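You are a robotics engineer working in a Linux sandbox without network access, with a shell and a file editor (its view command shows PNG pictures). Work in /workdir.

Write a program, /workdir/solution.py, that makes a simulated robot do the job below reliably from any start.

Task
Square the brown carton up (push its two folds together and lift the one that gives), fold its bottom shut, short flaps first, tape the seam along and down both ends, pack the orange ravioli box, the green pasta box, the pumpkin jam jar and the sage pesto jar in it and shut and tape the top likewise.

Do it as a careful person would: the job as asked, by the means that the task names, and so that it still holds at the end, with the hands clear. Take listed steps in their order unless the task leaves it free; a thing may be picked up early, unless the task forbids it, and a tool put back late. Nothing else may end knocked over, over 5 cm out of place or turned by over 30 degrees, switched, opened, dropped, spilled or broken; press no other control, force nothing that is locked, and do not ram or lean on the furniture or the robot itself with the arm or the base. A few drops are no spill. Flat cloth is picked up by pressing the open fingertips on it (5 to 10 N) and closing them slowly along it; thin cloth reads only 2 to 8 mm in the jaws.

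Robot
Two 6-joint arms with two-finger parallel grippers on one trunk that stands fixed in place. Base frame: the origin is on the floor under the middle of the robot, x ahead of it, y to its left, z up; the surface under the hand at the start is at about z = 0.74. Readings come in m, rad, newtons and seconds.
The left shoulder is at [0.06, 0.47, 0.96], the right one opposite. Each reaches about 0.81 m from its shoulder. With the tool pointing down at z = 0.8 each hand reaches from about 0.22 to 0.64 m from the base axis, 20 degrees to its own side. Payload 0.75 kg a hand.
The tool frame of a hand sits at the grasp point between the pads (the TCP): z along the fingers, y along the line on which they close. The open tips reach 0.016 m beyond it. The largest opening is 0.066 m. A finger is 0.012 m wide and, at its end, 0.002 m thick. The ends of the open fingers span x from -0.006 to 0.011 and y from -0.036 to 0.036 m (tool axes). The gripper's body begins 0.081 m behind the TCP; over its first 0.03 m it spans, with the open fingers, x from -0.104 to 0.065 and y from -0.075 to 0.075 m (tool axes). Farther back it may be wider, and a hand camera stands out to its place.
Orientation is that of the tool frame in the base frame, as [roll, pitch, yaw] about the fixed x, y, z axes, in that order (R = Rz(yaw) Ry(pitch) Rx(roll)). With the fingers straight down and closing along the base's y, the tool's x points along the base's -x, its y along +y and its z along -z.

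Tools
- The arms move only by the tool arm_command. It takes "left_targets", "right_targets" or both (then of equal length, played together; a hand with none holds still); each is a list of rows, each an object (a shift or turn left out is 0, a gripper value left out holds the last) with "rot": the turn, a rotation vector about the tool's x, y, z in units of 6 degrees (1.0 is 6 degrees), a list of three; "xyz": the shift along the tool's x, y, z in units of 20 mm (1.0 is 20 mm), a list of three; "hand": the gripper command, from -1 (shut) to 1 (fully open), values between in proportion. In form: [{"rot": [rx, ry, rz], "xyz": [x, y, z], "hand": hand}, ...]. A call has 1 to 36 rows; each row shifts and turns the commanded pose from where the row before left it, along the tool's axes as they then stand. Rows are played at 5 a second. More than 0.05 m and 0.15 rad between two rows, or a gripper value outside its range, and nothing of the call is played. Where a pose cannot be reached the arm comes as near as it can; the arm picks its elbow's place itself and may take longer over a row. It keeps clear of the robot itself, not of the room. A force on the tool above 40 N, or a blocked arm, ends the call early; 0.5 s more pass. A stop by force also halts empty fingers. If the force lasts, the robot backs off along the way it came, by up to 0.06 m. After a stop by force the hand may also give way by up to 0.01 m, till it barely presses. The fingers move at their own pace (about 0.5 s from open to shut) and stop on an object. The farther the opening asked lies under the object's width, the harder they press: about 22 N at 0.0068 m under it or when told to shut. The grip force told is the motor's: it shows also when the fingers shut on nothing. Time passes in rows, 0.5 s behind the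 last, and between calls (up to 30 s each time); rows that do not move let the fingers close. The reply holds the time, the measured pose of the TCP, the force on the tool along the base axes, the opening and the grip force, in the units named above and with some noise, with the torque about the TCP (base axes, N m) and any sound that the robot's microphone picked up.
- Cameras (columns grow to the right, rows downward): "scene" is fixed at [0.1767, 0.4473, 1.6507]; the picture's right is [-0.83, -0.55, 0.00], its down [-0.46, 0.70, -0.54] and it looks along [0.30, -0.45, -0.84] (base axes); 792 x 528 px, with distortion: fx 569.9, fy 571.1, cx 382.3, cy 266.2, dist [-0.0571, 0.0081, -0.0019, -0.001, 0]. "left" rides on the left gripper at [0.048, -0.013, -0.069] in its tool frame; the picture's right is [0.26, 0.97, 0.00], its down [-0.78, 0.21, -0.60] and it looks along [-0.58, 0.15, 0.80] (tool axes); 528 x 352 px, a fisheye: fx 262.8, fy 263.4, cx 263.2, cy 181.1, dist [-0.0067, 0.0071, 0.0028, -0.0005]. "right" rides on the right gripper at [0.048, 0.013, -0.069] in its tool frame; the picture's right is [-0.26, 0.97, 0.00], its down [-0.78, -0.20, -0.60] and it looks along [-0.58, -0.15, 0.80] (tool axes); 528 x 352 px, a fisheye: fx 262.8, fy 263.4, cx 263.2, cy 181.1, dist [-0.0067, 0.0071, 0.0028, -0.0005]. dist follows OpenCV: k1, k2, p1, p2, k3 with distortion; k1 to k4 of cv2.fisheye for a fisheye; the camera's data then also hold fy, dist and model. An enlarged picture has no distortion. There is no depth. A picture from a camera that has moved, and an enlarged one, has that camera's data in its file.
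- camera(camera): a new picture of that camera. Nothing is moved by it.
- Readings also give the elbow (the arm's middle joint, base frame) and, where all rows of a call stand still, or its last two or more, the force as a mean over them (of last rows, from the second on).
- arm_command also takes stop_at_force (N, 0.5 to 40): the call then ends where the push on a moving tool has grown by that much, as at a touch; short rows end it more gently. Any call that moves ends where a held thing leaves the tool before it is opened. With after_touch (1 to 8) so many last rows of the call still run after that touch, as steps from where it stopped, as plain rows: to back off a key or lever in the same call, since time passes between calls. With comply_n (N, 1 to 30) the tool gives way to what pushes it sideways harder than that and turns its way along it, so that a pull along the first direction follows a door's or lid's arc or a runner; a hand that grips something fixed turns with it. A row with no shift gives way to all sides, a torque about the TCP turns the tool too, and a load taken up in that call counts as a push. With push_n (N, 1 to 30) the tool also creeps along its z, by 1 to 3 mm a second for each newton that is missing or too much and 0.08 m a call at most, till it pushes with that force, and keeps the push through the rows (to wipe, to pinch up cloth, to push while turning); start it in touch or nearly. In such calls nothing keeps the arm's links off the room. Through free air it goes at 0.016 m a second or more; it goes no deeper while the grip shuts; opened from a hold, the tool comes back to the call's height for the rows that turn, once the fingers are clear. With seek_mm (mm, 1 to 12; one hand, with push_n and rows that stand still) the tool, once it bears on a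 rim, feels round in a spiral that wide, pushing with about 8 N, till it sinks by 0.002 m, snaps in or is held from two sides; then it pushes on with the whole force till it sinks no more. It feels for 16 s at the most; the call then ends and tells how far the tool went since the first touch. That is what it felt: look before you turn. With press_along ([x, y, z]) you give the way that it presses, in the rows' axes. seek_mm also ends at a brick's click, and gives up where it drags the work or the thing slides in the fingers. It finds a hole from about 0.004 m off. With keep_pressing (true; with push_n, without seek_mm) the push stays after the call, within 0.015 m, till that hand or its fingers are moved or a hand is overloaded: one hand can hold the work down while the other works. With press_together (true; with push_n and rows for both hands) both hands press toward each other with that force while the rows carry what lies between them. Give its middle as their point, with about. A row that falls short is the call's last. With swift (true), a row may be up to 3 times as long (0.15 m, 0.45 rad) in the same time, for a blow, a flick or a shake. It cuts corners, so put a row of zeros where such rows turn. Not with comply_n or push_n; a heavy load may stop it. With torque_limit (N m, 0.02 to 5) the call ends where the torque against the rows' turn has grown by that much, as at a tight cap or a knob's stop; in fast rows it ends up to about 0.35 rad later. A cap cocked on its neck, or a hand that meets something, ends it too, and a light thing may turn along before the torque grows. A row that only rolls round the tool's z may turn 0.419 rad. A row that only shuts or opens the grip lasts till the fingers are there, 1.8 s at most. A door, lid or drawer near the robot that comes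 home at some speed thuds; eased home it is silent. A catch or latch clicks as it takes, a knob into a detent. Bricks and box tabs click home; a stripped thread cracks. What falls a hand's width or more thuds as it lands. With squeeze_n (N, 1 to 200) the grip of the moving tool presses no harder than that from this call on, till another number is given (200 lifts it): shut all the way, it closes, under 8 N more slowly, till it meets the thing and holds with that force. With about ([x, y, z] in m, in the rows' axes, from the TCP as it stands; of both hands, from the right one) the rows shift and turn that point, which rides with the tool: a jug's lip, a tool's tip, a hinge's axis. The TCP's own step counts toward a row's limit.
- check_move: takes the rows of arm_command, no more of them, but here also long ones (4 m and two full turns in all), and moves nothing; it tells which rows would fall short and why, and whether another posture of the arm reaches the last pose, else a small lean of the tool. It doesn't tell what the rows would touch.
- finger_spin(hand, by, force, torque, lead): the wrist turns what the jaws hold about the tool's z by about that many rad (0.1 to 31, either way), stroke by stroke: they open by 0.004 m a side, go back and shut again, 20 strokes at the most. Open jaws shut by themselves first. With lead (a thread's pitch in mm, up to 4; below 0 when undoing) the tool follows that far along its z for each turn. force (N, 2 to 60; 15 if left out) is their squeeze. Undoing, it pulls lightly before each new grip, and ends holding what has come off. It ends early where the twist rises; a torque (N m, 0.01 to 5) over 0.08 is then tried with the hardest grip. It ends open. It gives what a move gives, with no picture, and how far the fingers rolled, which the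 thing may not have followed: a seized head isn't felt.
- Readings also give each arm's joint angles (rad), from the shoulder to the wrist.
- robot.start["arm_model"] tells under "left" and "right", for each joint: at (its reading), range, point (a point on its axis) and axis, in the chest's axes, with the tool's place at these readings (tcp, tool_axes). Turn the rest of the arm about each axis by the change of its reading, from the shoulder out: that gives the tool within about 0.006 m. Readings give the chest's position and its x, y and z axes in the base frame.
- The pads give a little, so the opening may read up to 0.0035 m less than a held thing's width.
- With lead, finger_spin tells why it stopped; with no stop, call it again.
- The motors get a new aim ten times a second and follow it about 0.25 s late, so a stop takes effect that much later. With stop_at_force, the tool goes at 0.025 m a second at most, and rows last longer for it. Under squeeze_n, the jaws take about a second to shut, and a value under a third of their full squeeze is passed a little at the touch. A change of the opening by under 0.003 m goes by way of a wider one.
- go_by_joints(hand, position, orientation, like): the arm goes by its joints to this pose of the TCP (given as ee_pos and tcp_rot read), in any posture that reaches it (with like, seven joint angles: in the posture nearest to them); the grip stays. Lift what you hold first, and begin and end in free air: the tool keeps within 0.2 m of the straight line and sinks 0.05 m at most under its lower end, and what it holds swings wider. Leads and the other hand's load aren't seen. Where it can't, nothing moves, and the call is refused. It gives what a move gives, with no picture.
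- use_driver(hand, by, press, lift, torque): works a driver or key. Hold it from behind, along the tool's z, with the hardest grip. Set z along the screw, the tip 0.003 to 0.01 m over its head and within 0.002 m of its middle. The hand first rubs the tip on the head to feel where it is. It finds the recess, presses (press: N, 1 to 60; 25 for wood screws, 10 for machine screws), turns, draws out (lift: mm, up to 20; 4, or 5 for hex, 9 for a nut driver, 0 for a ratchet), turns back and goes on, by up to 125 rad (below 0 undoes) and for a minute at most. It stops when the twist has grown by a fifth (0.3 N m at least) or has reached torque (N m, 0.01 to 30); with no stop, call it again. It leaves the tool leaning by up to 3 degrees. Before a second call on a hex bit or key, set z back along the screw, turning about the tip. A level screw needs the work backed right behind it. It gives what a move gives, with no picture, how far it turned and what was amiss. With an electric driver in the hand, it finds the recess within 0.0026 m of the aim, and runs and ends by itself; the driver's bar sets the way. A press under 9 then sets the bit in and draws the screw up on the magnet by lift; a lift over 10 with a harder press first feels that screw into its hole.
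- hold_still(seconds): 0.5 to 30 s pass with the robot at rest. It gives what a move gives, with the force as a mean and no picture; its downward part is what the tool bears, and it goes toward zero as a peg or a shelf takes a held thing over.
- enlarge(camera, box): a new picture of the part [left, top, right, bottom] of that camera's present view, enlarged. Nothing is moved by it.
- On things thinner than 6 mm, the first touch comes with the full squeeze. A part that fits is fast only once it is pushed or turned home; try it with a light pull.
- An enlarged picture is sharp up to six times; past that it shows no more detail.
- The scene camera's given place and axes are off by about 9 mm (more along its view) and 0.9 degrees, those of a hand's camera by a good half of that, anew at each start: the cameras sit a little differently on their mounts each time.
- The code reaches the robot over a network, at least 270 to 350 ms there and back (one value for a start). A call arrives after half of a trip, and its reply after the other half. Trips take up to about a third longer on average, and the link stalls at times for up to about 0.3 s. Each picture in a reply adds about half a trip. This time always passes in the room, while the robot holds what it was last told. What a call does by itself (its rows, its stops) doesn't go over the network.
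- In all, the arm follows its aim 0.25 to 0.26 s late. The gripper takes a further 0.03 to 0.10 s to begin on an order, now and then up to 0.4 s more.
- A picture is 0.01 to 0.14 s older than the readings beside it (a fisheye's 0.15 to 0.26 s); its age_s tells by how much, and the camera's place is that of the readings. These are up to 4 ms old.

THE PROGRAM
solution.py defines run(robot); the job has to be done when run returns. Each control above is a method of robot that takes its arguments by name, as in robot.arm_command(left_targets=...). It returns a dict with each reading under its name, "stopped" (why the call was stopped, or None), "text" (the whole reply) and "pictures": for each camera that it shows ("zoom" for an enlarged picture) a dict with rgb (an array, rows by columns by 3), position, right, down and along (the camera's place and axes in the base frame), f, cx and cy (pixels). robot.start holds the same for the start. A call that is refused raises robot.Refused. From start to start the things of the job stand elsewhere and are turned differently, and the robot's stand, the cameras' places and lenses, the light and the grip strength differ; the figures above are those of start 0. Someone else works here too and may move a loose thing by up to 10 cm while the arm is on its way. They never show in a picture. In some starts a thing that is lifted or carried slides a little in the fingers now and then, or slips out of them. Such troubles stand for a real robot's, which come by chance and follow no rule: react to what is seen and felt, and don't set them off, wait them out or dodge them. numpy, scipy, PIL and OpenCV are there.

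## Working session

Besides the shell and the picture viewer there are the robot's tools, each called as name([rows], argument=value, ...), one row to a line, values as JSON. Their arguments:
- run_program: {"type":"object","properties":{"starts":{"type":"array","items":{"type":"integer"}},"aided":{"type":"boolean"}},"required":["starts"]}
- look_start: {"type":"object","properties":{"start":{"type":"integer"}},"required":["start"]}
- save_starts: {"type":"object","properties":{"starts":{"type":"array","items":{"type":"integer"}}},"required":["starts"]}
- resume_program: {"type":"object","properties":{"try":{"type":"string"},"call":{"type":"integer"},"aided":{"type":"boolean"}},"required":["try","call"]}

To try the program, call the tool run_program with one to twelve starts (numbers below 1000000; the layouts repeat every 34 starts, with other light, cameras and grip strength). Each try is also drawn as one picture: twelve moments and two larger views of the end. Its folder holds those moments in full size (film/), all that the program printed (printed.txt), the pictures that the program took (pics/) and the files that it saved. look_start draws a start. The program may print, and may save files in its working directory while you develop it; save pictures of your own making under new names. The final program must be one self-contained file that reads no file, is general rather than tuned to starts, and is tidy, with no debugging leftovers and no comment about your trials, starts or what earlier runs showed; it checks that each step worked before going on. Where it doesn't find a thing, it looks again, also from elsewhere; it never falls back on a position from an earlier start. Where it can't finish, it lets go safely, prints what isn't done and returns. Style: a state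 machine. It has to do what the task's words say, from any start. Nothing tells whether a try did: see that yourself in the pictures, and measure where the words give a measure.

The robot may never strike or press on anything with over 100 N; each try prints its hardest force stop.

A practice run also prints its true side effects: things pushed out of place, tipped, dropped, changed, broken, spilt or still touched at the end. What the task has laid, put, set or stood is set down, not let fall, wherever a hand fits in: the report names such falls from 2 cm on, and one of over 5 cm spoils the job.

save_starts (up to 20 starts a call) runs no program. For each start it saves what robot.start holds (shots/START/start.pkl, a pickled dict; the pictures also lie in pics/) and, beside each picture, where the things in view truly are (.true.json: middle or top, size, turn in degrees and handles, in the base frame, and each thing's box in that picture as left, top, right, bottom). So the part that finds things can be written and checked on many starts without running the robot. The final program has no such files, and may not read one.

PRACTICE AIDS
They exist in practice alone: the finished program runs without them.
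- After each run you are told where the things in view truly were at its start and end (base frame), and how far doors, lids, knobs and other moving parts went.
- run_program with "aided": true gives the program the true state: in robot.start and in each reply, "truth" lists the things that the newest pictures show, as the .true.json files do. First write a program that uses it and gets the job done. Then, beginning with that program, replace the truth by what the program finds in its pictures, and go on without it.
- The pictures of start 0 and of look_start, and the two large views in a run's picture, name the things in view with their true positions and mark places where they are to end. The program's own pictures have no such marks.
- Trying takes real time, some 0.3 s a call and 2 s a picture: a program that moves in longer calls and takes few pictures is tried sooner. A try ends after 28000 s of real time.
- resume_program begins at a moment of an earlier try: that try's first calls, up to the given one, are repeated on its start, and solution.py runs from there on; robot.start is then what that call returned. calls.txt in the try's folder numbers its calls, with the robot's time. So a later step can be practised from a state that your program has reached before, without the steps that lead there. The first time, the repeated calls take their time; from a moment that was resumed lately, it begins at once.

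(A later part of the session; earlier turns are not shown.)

```bash
cd /workdir && wc -l src/*.py && cat src/a_base.py
```

```text
   516 src/a_base.py
   434 src/b_eyes.py
   120 src/b_look.py
   190 src/c_moves.py
   892 src/d_job.py
  2152 total
"""Erect a flat carton, tape its bottom, pack four goods into it and tape its top.

The file has four parts: geometry, the arms, the eyes, and the job's state machine.
Lengths are in metres and forces in newtons; joint angles are in radians, all others in degrees.
"""
from collections import Counter

import cv2
import numpy as np
from scipy.linalg import block_diag
from scipy.optimize import least_squares
from scipy.spatial.transform import Rotation

# ------------------------------------------------------------------------------------ geometry

X, Y, Z = np.eye(3)
NONE = np.zeros(3)
TABLE = 0.74
BOARD = 0.008                               # the gift board's thickness

LENGTH, WIDTH, HEIGHT, FLAP, CARD = 0.22, 0.15, 0.101, 0.075, 0.0035
HALF = LENGTH / 2 + CARD                    # from the carton's middle to the outside of an end wall
LYING = TABLE + WIDTH / 2 + CARD            # height of the carton's middle: on a long wall,
ON_FLAPS = TABLE + FLAP + HEIGHT / 2        # on its open top flaps,
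UPRIGHT = TABLE + CARD + HEIGHT / 2         # on its shut bottom


class Trouble(Exception):
    """A step did not work."""


def sin(degrees):
    return np.sin(np.radians(degrees))


def cos(degrees):
    return np.cos(np.radians(degrees))


def norm(vector):
    return np.linalg.norm(vector, axis=-1)


def unit(vector):
    return np.asarray(vector, float) / norm(vector)


def level(vector):
    return np.array([vector[0], vector[1], 0.0])


def at_height(point, z):
    return np.array([point[0], point[1], z])


def heading(vector):
    return np.degrees(np.arctan2(vector[1], vector[0]))


def wrap(angle, period=360):
    return (angle + period / 2) % period - period / 2


def mix(a, b, s):
    return a + (b - a) * s


def ramp(s, begin, end):
    """0 up to begin, 1 from end on, linear between."""
    return float(np.clip((s - begin) / (end - begin), 0, 1))


def rotation(vector):
    return cv2.Rodrigues(np.asarray(vector, float))[0]


def turn(axis, degrees):
    return rotation(unit(axis) * np.radians(degrees))


def turn_between(a, b):
    """Rotation vector, in the axes a, that takes them to the axes b."""
    return Rotation.from_matrix(a.T @ b).as_rotvec()


def tool_axes(along, camera_side):
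    along = unit(along)
    x = unit(camera_side - along * (along @ camera_side))
    return np.column_stack([x, np.cross(along, x), along])


def leaning(side, degrees):
    """Tool axes with the wrist leant from upright toward side, the camera under it."""
    return tool_axes(-Z * cos(degrees) - side * sin(degrees), side * cos(degrees) - Z * sin(degrees))


class Place:
    """Middle and heading of a thing: u is its level axis at that heading, v the one to its left."""

    def __init__(self, middle, yaw):
        self.middle = np.array(middle, float)
        self.yaw = float(yaw)
        self.axes = turn(Z, yaw)
        self.u, self.v = self.axes[:, 0], self.axes[:, 1]

    @property
    def values(self):
        return np.array([*self.middle[:2], self.yaw])

    def point(self, u=0.0, v=0.0, up=0.0):
        return self.middle + self.axes @ [u, v, up]

    def local(self, point):
        return (point - self.middle) @ self.axes

    def at(self, place):
        return Place(at_height(place.middle, self.middle[2]), place.yaw)

    def toward(self, other, s):
        return Place(mix(self.middle, other.middle, s), mix(self.yaw, other.yaw, s))

    def near(self, other, distance, degrees):
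        return norm(level(self.middle - other.middle)) < distance and abs(self.yaw - other.yaw) < degrees


class Carton(Place):
    """The carton: v runs along its seam. A flap's angle is 0 when it stands up and 90 when it is shut.

    Its stance is the height of its middle: LYING, ON_FLAPS or UPRIGHT. Its corner is 2 when it is flat and 90 when it
    is square. The flaps are the upper ones, in the order near, far, left, right.
    """

    def __init__(self, place, stance, corner=90.0, flaps=(0, 0, 0, 0), taped=False):
        super().__init__(at_height(place.middle, stance), place.yaw)
        self.stance, self.corner, self.flaps, self.taped = stance, corner, np.array(flaps, float), taped

    @property
    def values(self):
        return np.array([*self.middle[:2], self.yaw, self.corner, *self.flaps])

    def at(self, place):
        return Carton(place, self.stance, self.corner, self.flaps, self.taped)

    @property
    def loose(self):
        """The upper flaps that are in sight and free to swing."""
        return () if self.stance == LYING or self.taped else (2, 3, 0, 1) if self.flaps[:2].max() < 45 else (0, 1)

    def long_wall(self, side):
        """The middle of the far (1) or the near (-1) wall."""
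        return Place(self.point(side * WIDTH / 2 * sin(self.corner), -side * WIDTH / 2 * cos(self.corner)), self.yaw)

    def toward(self, other, s):
        return self.at(super().toward(other, s))


class Good(Place):
    """A thing to be packed, of a size along its own axes."""

    def __init__(self, name, middle, yaw, tipped=False):
        super().__init__(middle, yaw)
        self.name, self.round, self.tipped = name, "jar" in name, tipped
        self.size = np.array([0.05, 0.05, 0.048] if self.round else [0.11, 0.04, 0.052] if tipped else [0.11, 0.052, 0.04])

    def at(self, place):
        return Good(self.name, at_height(place.middle, self.middle[2]), place.yaw, self.tipped)

    def standing(self, board):
        """The good at the height of what is under it."""
        on_board = np.all(np.abs(board.local(self.middle)[:2]) < [0.1, 0.15])
        return Good(self.name, at_height(self.middle, TABLE + BOARD * on_board + self.size[2] / 2), self.yaw, self.tipped)


# ---------------------------------------------------------------------------------------- arms

TIP = np.array([0, 0, 0.016])               # the fingertips, in the tool's axes
OPEN = 0.066
WRIST = 0.1997                              # from the wrist to the TCP
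FOREARM = 0.3
LONGEST = 0.58                              # from the shoulder to the wrist, short of a straight arm
LEAST_BEND = 0.16
UPPER_ARM = np.array([0.06, 0, 0.3])
LOW = np.array([-3.054, -1.815, 0.035, -3.054, -1.8326, -3.054])
HIGH = np.array([3.054, 1.2217, 3.107, 3.054, 2.199, 3.054])
STIFFNESS = np.array([170, 265, 227, 75, 37, 15.0])                 # N m for each radian of lag
FRICTION = np.array([0.003, 0.015, 0.008, 0.003, 0.005, 0.005])     # lag of a moving joint
FLANGE = turn(Y, -90) @ np.diag([-1.0, 1, -1])
FAST, EASY, SLOW = 0.04, 0.018, 0.007       # paces: the way made in one row


class Aim:
    """Where a hand's working point is to be, how the tool is turned, the force to put out, and the opening."""

    def __init__(self, point, axes, force=NONE, opening=None):
        self.point, self.axes, self.force = np.array(point, float), axes, np.array(force, float)
        self.opening = opening

    def moved(self, shift, force=NONE):
        return Aim(self.point + shift, self.axes, force, self.opening)

    def opened(self, opening):
        return Aim(self.point, self.axes, self.force, opening)

    def carried(self, before, after):
        """The aim as it rides along with a thing from one place to another."""
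        spin = turn(Z, after.yaw - before.yaw)
        return Aim(after.middle + spin @ (self.point - before.middle), spin @ self.axes, self.force, self.opening)

    def toward(self, other, s):
        axes = self.axes @ rotation(turn_between(self.axes, other.axes) * s)
        return Aim(mix(self.point, other.point, s), axes, mix(self.force, other.force, s), other.opening)


class Arm:
    """One arm: its kinematics, its readings, and what it was last told."""

    def __init__(self, name):
        self.name = name
        self.side = 1 if name == "left" else -1
        self.shoulder = np.array([0.06, 0.47 * self.side, 0.96])
        self.work = TIP                     # the point that aims refer to, in the tool's axes
        self.sag = np.zeros(6)              # lag of the joints that is not friction
        self.drag = np.zeros(6)             # the way each joint last moved, -1 to 1

    def read(self, reply):
        self.tcp = np.array(reply[self.name + "_ee_pos"])
        self.axes = Rotation.from_euler("xyz", reply[self.name + "_tcp_rot"]).as_matrix()
        self.joints = np.delete(reply[self.name + "_joint angles"], 2)
        self.force = np.array(reply[self.name + "_force"])
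        self.opening = reply[self.name + "_grip_width"]

    @property
    def point(self):
        return self.tcp + self.axes @ self.work

    def restart(self):
        """Take the measured pose as the commanded one, as the robot does after a stop."""
        self.sent = (self.tcp, self.axes)
        self.planned = self.joints
        self.aim = Aim(self.point, self.axes)

    def work_at(self, point):
        self.aim = self.aim.moved(self.aim.axes @ (point - self.work), self.aim.force)
        self.work = point

    def chain(self, q):
        """TCP, tool axes, elbow, wrist and the six joint axes at the joint angles q."""
        base = rotation(-self.side * q[0] * Z)
        elbow = self.shoulder + base @ rotation(q[1] * Y) @ UPPER_ARM
        fore = base @ rotation((q[1] + q[2] - np.pi / 2) * Y)
        wrist = elbow + FOREARM * fore[:, 0]
        rolled = fore @ rotation(-self.side * q[3] * X)
        axes = rolled @ rotation(q[4] * Y) @ rotation(-self.side * q[5] * X) @ FLANGE
        hinges = [-self.side * Z, base[:, 1], base[:, 1], -self.side * fore[:, 0], rolled[:, 1],
                  -self.side * axes[:, 2]]
        return wrist + WRIST * axes[:, 2], axes, elbow, wrist, hinges

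    def aim_at(self, q):
        tcp, axes = self.chain(q)[:2]
        return Aim(tcp + axes @ self.work, axes)

    def to_wrist(self, aim):
        return aim.point - aim.axes @ (self.work + WRIST * Z) - self.shoulder

    def stretch(self, aim):
        """Distance of the wrist from the shoulder."""
        return norm(self.to_wrist(aim))

    def forearm(self, aim):
        """The first three joints' angles for an aim, and the forearm's axes."""
        wrist = self.to_wrist(aim)
        upper = norm(UPPER_ARM)
        span = min(norm(wrist), upper + FOREARM - 0.006)
        azimuth = np.arctan2(wrist[1], wrist[0])
        rise = np.arctan2(wrist[2], norm(wrist[:2]))
        up = rise + np.arccos((upper ** 2 + span ** 2 - FOREARM ** 2) / (2 * upper * span))
        shoulder = np.pi / 2 - up - np.arctan2(UPPER_ARM[0], UPPER_ARM[2])
        pitch = np.arctan2(upper * np.sin(up) - span * np.sin(rise), span * np.cos(rise) - upper * np.cos(up))
        return ([-self.side * azimuth, shoulder, pitch - shoulder + np.pi / 2],
                rotation(azimuth * Z) @ rotation(pitch * Y))

    def eased(self, aim):
        """The aim with the hand leant just so far that neither the elbow nor the wrist is straight."""
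        for _ in range(40):
            wrist, fore = self.to_wrist(aim), self.forearm(aim)[1]
            hand = aim.axes[:, 2] @ fore
            if norm(wrist) > LONGEST:
                hinge = np.cross(aim.point - self.shoulder, wrist)
            elif norm(hand[1:]) < LEAST_BEND:
                hinge = np.copysign(1, hand[1]) * fore[:, 2]
            else:
                break
            aim = Aim(aim.point, turn(hinge, 1) @ aim.axes, aim.force, aim.opening)
        return aim

    def postures(self, aim):
        """The joint angles for an aim, with the wrist bent either way."""
        aim = self.eased(aim)
        joints, fore = self.forearm(aim)
        hand = fore.T @ aim.axes @ FLANGE.T
        twist, roll = np.arctan2(hand[1, 0], -hand[2, 0]), np.arctan2(hand[0, 1], hand[0, 2])
        bend = np.arccos(np.clip(hand[0, 0], -1, 1))
        return [np.array([*joints, -self.side * wrap(twist + flip, 2 * np.pi), sign * bend,
                          -self.side * wrap(roll + flip, 2 * np.pi)]) for flip, sign in ((0, 1), (np.pi, -1))]

    def solve(self, aim, near):
        both = [near + wrap(q - near, 2 * np.pi) for q in self.postures(aim)]
        return min(both, key=lambda q: np.abs(q - near).sum())

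    def track(self, aims, q):
        """Joint angles along a row of aims, beginning near q."""
        path = []
        for aim in aims:
            q = self.solve(aim, q)
            path.append(q)

    def room(self, aims, q=None):
        """How far a row of aims keeps the arm from its joints' ends, from straight joints and from its own base."""
        path = self.track(aims, self.postures(aims[0])[0] if q is None else q)
        wrists = np.array([self.to_wrist(aim) for aim in aims])
        return min((path - LOW).min(), (HIGH - path).min(), np.abs(path[:, 4]).min() - 0.2,
                   3 * (norm(wrists[:, :2]).min() - 0.12), 4 * (0.62 - norm(wrists).max()))

    def entry(self, aims):
        """The posture at the first aim from which the others can be followed, the usual one if it will do."""
        usual, flipped = self.postures(aims[0])
        return flipped if min(self.room(aims, flipped), 0.05) > self.room(aims, usual) + 0.1 else usual

    def jacobian(self, q):
        """How the working point shifts and the tool turns with each joint."""
        tcp, axes, elbow, wrist, hinges = self.chain(q)
        levers = tcp + axes @ self.work - np.array([self.shoulder, self.shoulder, elbow, wrist, wrist, wrist])
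        return np.hstack([np.cross(hinges, levers), hinges]).T

    def row(self, q, aim):
        """The next row toward the joint angles q, led by the arm's lag and by the force of the aim."""
        self.drag = np.clip(self.drag + (q - self.planned) / 0.004, -1, 1)
        self.planned, self.aim = q, aim
        led = q + self.sag + FRICTION * self.drag + aim.force @ self.jacobian(q)[:3] / STIFFNESS
        tcp, axes = self.chain(np.clip(led, LOW + 0.01, HIGH - 0.01))[:2]
        shift, spin = self.sent[1].T @ (tcp - self.sent[0]), turn_between(self.sent[1], axes)
        share = 1 / max(1, norm(shift) / 0.049, norm(spin) / 0.148)
        self.sent = (self.sent[0] + self.sent[1] @ shift * share, self.sent[1] @ rotation(spin * share))
        row = {"xyz": (shift * share / 0.02).tolist(), "rot": (np.degrees(spin * share) / 6).tolist()}
        if aim.opening is not None:
            row["hand"] = float(np.clip(2 * aim.opening / OPEN - 1, -1, 1))
        return row

    def adopt_wrist(self):
        """Near a straight wrist the robot may bend it the other way than planned."""
        if abs(self.joints[3] - self.planned[3]) > np.pi / 2:
            self.planned = self.solve(self.aim, self.joints)
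            self.sag[3:] = 0

    def learn(self, gain):
        """Lead the joints further by what the arm fell short of its plan, but not along the force it puts out."""
        goal, weights = self.aim_at(self.planned), np.array([1, 1, 1, 0.2, 0.2, 0.2])
        push = self.aim.force / max(norm(self.aim.force), 1)
        short = goal.point - self.point
        miss = weights * np.concatenate([short - push * (push @ short), self.axes @ turn_between(self.axes, goal.axes)])
        slope = weights[:, None] * self.jacobian(self.planned)
        step = np.linalg.solve(slope.T @ slope + 0.02 ** 2 * np.eye(6), slope.T @ miss)
        self.sag = np.clip(self.sag + gain * step, -0.1, 0.1)


class Rig:
    """Both arms, moved along paths. Where a pair is taken it is (left, right), None for a hand at rest."""

    def __init__(self, robot):
        self.robot = robot
        self.arms = self.left, self.right = Arm("left"), Arm("right")
        self.sounds = ""
        for arm in self.arms:
            arm.read(robot.start)
            arm.restart()

    def call(self, control, **arguments):
        reply = getattr(self.robot, control)(**arguments)
        if "left_ee_pos" in reply:
            for arm in self.arms:
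                arm.read(reply)
        self.sounds += "".join(line for line in reply["text"].splitlines() if line.startswith("heard"))
        return reply

    def wait(self, seconds):
        parts = int(np.ceil(seconds / 30))
        for _ in range(parts):
            self.call("hold_still", seconds=max(0.5, seconds / parts))

    @staticmethod
    def smoothed(paths):
        """The paths with rows added where a joint would turn too fast."""
        joints = {arm: np.array([arm.planned] + [q for q, _ in path]) for arm, path in paths.items()}
        largest = np.max([np.abs(np.diff(q, axis=0)).max(axis=1) for q in joints.values()], axis=0)
        parts = np.maximum(1, np.ceil(largest / 0.17)).astype(int)
        return {arm: [(mix(q[k], q[k + 1], (part + 1) / count), paths[arm][k][1])
                      for k, count in enumerate(parts) for part in range(count)] for arm, q in joints.items()}

    def play(self, paths, learn=0.0, **options):
        """Play rows of (joint angles, aim) for the arms in paths; False if the robot stopped early."""
        paths = self.smoothed(paths)
        for first in range(0, max(map(len, paths.values())), 36):
            targets = {arm.name + "_targets": [arm.row(*step) for step in path[first:first + 36]]
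                       for arm, path in paths.items()}
            reply = self.call("arm_command", **targets, **options)
            if reply["stopped"] or "out of reach" in reply["text"]:
                for arm in paths:
                    arm.restart()
                return False
        for arm in paths:
            arm.adopt_wrist()
            arm.learn(learn)
        return True

    @staticmethod
    def timing(path, pace):
        """The values of s at which to take rows from path(s), a pair of aims for s from 0 to 1."""
        marks = np.linspace(0, 1, 25)
        pairs = [path(s) for s in marks]
        costs = [max(max(norm(b.point - a.point) + norm(b.force - a.force) * 0.0012,
                         norm(turn_between(a.axes, b.axes)) * max(0.2, pace / 0.13))
                     for a, b in zip(*two) if a) for two in zip(pairs, pairs[1:])]
        spent = np.concatenate([[0], np.cumsum(costs) + 1e-9 * marks[1:]])
        return np.interp(np.linspace(0, spent[-1], max(2, int(np.ceil(spent[-1] / pace))) + 1)[1:], spent, marks)

    def follow(self, path, pace=EASY, **options):
        """Move along path(s), a pair of aims for s from 0 to 1."""
        pairs = [path(s) for s in self.timing(path, pace)]
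        return self.play({arm: list(zip(arm.track(aims, arm.planned), aims))
                          for arm, aims in zip(self.arms, zip(*pairs)) if aims[0]}, **options)

    def insist(self, path, parts, pace=EASY, learn=0.7, **options):
        """Follow a path in parts, leading the arms further after each by what a load held them back."""
        return all(self.follow(lambda s: path((part + s) / parts), pace, learn=learn, **options)
                   for part in range(parts))

    def go(self, *pairs, pace=EASY, **options):
        """Move in straight lines through pairs of aims."""
        stops = [[arm.aim if aim else None for arm, aim in zip(self.arms, pairs[0])], *pairs]

        def path(s):
            leg = min(int(s * len(pairs)), len(pairs) - 1)
            return [a and a.toward(b, s * len(pairs) - leg) for a, b in zip(stops[leg], stops[leg + 1])]
        return self.follow(path, pace, **options)

    def travel(self, *pairs, **options):
        """Move through free air. A stop may be a false reading, a second one is not."""
        if not (self.go(*pairs, **options) or self.go(pairs[-1], **{**options, "pace": SLOW})):
            raise Trouble("something is in a hand's way")

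    def reach(self, *pairs, within=0.003, **options):
        """Move through free air, and make up for what is missing at the end."""
        self.travel(*pairs, learn=1.0, **options)
        for _ in range(2):
            if any(aim and norm(arm.point - aim.point) > within for arm, aim in zip(self.arms, pairs[-1])):
                self.travel(pairs[-1], learn=0.7)

    def bear(self, pair, force, depth=0.024):
        """Lower the hands from a pair of aims till each reads an upward force; False if one finds nothing."""
        pair = [aim and aim.moved(NONE, aim.force + Z * (5.5 - force)) for aim in pair]
        for _ in np.arange(0, depth, 0.003):
            if not self.go(pair, pace=SLOW):
                return True
            pair = [aim.moved(-0.003 * Z, aim.force) if aim and arm.force[2] < force else None
                    for arm, aim in zip(self.arms, pair)]
            if not any(pair):
                return True
        return False

    def swing(self, postures, openings=(None, None)):
        """Move through free air by the joints, to a pair of postures."""
        for arm, q in zip(self.arms, postures):
            if q is not None and q[4] * arm.planned[4] < 0:
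                self.flip_wrist(arm, q)
        moves = [(arm, arm.planned, q, opening) for arm, q, opening in zip(self.arms, postures, openings)
                 if q is not None]
        marks = self.timing(lambda s: [arm.aim_at(mix(begin, end, s)) for arm, begin, end, _ in moves], FAST)
        return self.play({arm: [(q, arm.aim_at(q).opened(opening)) for q in mix(begin, end, marks[:, None])]
                          for arm, begin, end, opening in moves}, learn=1.0)

    def flip_wrist(self, arm, q):
        """Bend the wrist the other way, on the way to a posture or, failing that, farther off to the arm's own side."""
        aside = Aim([0.33, 0.3 * arm.side, 1.08], arm.aim.axes)
        for attempt in range(3):
            goal = q if attempt < 2 else min(arm.postures(aside), key=lambda other: -other[4] * q[4])
            tcp, axes = arm.chain(goal)[:2]
            try:
                self.call("go_by_joints", hand=arm.name, position=tcp.tolist(), like=np.insert(goal, 2, 0).tolist(),
                          orientation=Rotation.from_matrix(axes).as_euler("xyz").tolist())
            except self.robot.Refused:
                self.go(self.only(arm, aside), pace=FAST, learn=1.0)
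                continue
            arm.restart()
            arm.sent = (tcp, axes)
            return
        raise Trouble("a wrist cannot be turned round")

    def only(self, arm, aim):
        return [aim if other is arm else None for other in self.arms]

    def enter(self, *pairs):
        """Swing to the first of some pairs of aims, in postures from which the others can be followed."""
        postures = [arm.entry(aims) if aims[0] else None for arm, aims in zip(self.arms, zip(*pairs))]
        if not any(self.swing(postures, [aim and aim.opening for aim in pairs[0]]) for _ in range(2)):
            raise Trouble("something is in an arm's way")

    def grip(self, arm, opening, rows=4, **options):
        return self.play({arm: [(arm.planned, arm.aim.opened(opening))] * rows}, **options)

    def rise(self, z, arms=None):
        """Lift the hands straight up till their working points are no lower than z."""
        pair = [arm.aim.moved(Z * (z - arm.aim.point[2])) if arm in (arms or self.arms) and arm.aim.point[2] < z - 0.005
                else None for arm in self.arms]
        if any(pair):
            self.travel(pair, pace=FAST, learn=1.0)
```

```bash
cd /workdir && cat src/c_moves.py
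```

```text
# ------------------------------------------------------------------------------- hands on the carton

SQUEEZE = 13
GRIP_DEPTH = 0.019                          # from the top of a good down to the fingertips
GUN_GRIP = np.array([-0.05, -0.0167, 0])    # on the handle, in the gun's axes
HELD_GUN = turn(Z, 180) @ turn(Y, 47) @ np.diag([-1.0, 1, -1])      # the hanging gun's axes, in the tool's axes
HELD_ROLLER = np.array([0.137, 0.038, 0.14])


def lifted(pair, height):
    return [aim and aim.moved(Z * height) for aim in pair]


def raised(pair, z=CLEAR):
    return [aim and aim.moved(Z * max(0, z - aim.point[2])) for aim in pair]


def samples(path, count=12):
    return [path(s) for s in np.linspace(0, 1, count + 1)]


def resting(arm):
    return Aim([0.27, 0.42 * arm.side, 1.05], leaning(-X, 0), opening=OPEN)


def corner_at(diagonal):
    """The angle to which the carton's corners have opened when its two folds are a diagonal apart."""
    return np.degrees(np.arccos((diagonal ** 2 - LENGTH ** 2 - WIDTH ** 2) / (2 * LENGTH * WIDTH)))


def on_flat(flat, up, force=0.0):
    """A fingertip of each hand on the flat carton."""
    return [Aim(at_height(flat.point(0, along), TABLE + 0.011 + up), leaning(np.sign(along) * flat.v, lean), -Z * force, 0.0)
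            for along, lean in ((0.155, 25), (-0.09, 5))]


def on_folds(fold, v, angle, tilt, force):
    """Both hands in the grooves of the folds of a carton opened to an angle, its left fold lifted by a tilt."""
    slope = angle - tilt
    crease = fold - v * LENGTH
    left = crease + LENGTH * (v * cos(tilt) + Z * sin(tilt)) - Z * 0.008 * ramp(tilt, 0, 10)
    right = at_height(crease - v * (WIDTH * cos(slope) + 0.011), TABLE + WIDTH * sin(slope) - mix(0.005, 0.012, ramp(angle, 45, 65)))
    push = unit(left - right) * force
    return (Aim(left, leaning(v, np.clip(max(slope - 33, tilt - 10), 22, 52)), -0.6 * push - Z * force * ramp(tilt, 3, 0), 0.04),
            Aim(right, leaning(-v, max(15, tilt - 30)), push, 0.04))


def on_corner(held, side, corner, gap=0.0):
    """The shut left fingertips on the left wall, across from the middle of the long wall that is held (1: the far one)."""
    point = held.point(-side * 0.12 * sin(corner), side * 0.12 * cos(corner) + HALF + gap, 0.025)
    return Aim(point, leaning(held.v, 36), opening=0.0), None


def on_ends(box, gap=0.0, force=0.0):
    """The open fingertips of both hands against the end walls."""
    normal = turn(Z, box.corner - 90) @ box.v
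    return [Aim(box.point(0, side * LENGTH / 2, 0.02) + side * normal * (CARD + 0.004 + gap), leaning(side * normal, 31),
                -side * box.v * force, OPEN) for side in (1, -1)]


def on_pivots(place, roll, gap=0.0, force=0.0):
    """The shut fingertips edge on against the end walls, rolled about the level line through a place."""
    pair = []
    for side, first, last in ((1, 22, 31), (-1, 26, 36)):
        slope = mix(first, last, roll / 180) * cos(roll) - side * 8 * sin(roll)
        axes = turn(place.v, -roll) @ leaning(side * place.v, 90 - slope) @ turn(Z, -90)
        pair.append(Aim(place.point(0, side * (HALF + 0.001 + gap)), axes, -side * place.v * force, 0.0))
    return pair


def by_flap(place, tilt, slant, opening=None):
    """The right jaws across the edge of a long flap, which is level at a tilt of 0 and upright at 90."""
    axes = place.axes @ turn(Y, tilt) @ tool_axes([cos(slant), sin(slant), 0], -Y)
    return None, Aim(place.middle, axes, opening=opening)


def on_flap(hinge, inward, angle, radius, off):
    """A point off the outer face of a flap that is folded inward from upright by an angle."""
    return hinge + radius * (Z * cos(angle) + inward * sin(angle)) + off * (Z * sin(angle) - inward * cos(angle))


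def on_short_flaps(box, angle, off):
    """The shut fingers on both short flaps, turned so that they pass between the long ones."""
    pair, radius = [], np.interp(angle, [55, 90, 138], [0.044, 0.035, 0.046])
    for side in (1, -1):
        axes = leaning(side * box.v, mix(32, 17, ramp(angle, 80, 145))) @ turn(Z, -90 * side)
        hinge = box.point(0, side * LENGTH / 2, HEIGHT / 2 - CARD)
        pair.append(Aim(on_flap(hinge, -side * box.v, angle, radius, off), axes, opening=0.0))
    return pair


def on_far_flap(box, angle, off):
    """The nearer fingertip of the open left hand on the far flap."""
    hinge = box.point(WIDTH / 2 + 0.034, 0.06 + 0.015 * ramp(angle, 60, 90), HEIGHT / 2)
    point = on_flap(hinge, -box.u, angle, mix(0.054, 0.046, ramp(angle, 30, 90)), off)
    return Aim(point, leaning(box.v, 36 + 6 * ramp(angle, 60, 90)), opening=OPEN), None


def on_near_flap(box, angle, off):
    """Both right fingertips on the near flap."""
    point = on_flap(box.point(-WIDTH / 2, 0.03, HEIGHT / 2), box.u, angle, mix(0.06, 0.05, ramp(angle, 30, 90)), off)
    return None, Aim(point, leaning(-box.u, mix(22, 38, ramp(angle, 0, 60))), opening=OPEN)


def outside(hand, box, angle):
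    """A hand well outside its long flap, which stands at an angle."""
    return [aim and aim.moved(side * 0.04 * ramp(-angle, 5, 55) * box.u)
            for aim, side in zip(hand(box, angle - 15, 0.018), (1, -1))]


def on_near_wall(box):
    """Both right fingertips as a stop for the near wall."""
    return Aim(box.point(-WIDTH / 2 - CARD - 0.008, 0.045, 0.02), leaning(-box.u, 31), opening=OPEN)


def between_short_flaps(box, up, opening):
    """The right fingers in the gap between the short flaps' ends, clear of both long flaps."""
    return Aim(box.point(-0.034, 0, HEIGHT / 2 + up), leaning(-box.u, 0), opening=opening)


def in_long_flaps(box, angle, off):
    """The shut fingers inside the long flaps, bent outward by an angle: the left at the near one."""
    near, far = (on_flap(box.point(side * WIDTH / 2, along, HEIGHT / 2), side * box.u, angle, 0.054, off)
                 for side, along in ((-1, 0.035), (1, 0.005)))
    return Aim(near, leaning(box.v, 46), opening=0.0), Aim(far, leaning(-box.v, 25), opening=0.0)


def astride_seam(box, angle, off):
    """The left fingertips across the left end of the seam, the farther one on the far flap."""
    opening = mix(OPEN, 0.052, ramp(angle, 50, 90))
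    point = on_flap(box.point(WIDTH / 2 - opening / 2, 0.08, HEIGHT / 2), -box.u, angle, 0.048, off)
    return Aim(point, leaning(box.v, 42), opening=opening), None


def beside_seam(box, off):
    """The shut left fingers on the far flap, leant out of the tape gun's way."""
    point = box.point(0.052, 0.02, HEIGHT / 2 + CARD + off)
    return Aim(point, leaning(turn(Z, 50) @ box.u, 50), opening=0.0), None


def with_gun(box, along, up, rake):
    """The tape gun's roller over the seam, up from the carton's top; the handle is raked forward by an angle.

    The gun can swivel in the jaws to one side, so it is leant to the other, where its handle lies on the camera.
    """
    nose = -Z * cos(rake) - box.v * sin(rake)
    lean = np.interp(along, [-HALF, -0.1, 0.1, HALF], [0, 2, 6, 10])
    axes = np.column_stack([nose, np.cross(-box.u, nose), -box.u]) @ turn(Y, lean) @ HELD_GUN.T
    return Aim(box.point(0, along, HEIGHT / 2 + CARD + up), axes)


def on_handle(gun, side):
    """The jaws from above across the tape gun's handle, with the camera on the side of its nose (1) or its end (-1)."""
    return Aim(gun.point(*GUN_GRIP) - Z * (TIP[2] + 0.001), leaning(side * gun.u, 0), opening=0.05)


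def rolled_over(way):
    """The right arm's posture over the tape gun, with the wrist rolled one way (1), the other (-1) or not (0)."""
    return np.array([0, 0, 1.3, 0, 1.4, 2.8 * way])


def on_gun(arm, gun, way):
    """The jaws across the tape gun's handle for taping, rolled over as far as the wrist allows."""
    aim = on_handle(gun, 1)
    beyond = max(0, way * arm.solve(aim, rolled_over(way))[5] - 3.0)
    return Aim(aim.point, turn(Z, way * np.degrees(beyond)) @ aim.axes, opening=0.05)


def hand_corners(aim):
    """The outermost points of the fingers, the gripper's rail, its motor and its camera."""
    corners = [[x, y, -0.091] for x in (-0.022, 0.022) for y in (-0.075, 0.075)]
    corners += [[x, y, -0.1] for x in (-0.112, 0.065) for y in (-0.021, 0.021)]
    corners += [[0, side * y, z] for side in (-1, 1) for y, z in ((0.036, 0), (0.05, -0.05))]
    return aim.point + np.array(corners) @ aim.axes.T


def on_good(good, side, lean, sideways=0.0):
    """The open jaws across a good, the wrist leant toward a side that is square to the closing line."""
    axes = leaning(side, lean) @ turn(X, sideways)
    point = at_height(good.middle, good.middle[2] + good.size[2] / 2 - GRIP_DEPTH - 0.004 * sin(lean) - 0.02 * sin(abs(sideways)))
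    return Aim(point + level(axes[:, 2]) * 0.008, axes, opening=OPEN)


def in_carton(box, good, across, along, lean, tilt):
    """The right hand with a good just over the carton's floor, the wrist tilted away from the nearer end wall."""
    axes = turn(box.u, np.copysign(tilt, along)) @ leaning(-box.u, lean)
    height = good.size @ [abs(sin(lean)) / 2, sin(tilt) / 2, cos(tilt)] - GRIP_DEPTH * cos(tilt)
    return Aim(at_height(box.point(across, along), TABLE + 2 * CARD + height + 0.001), axes)
```

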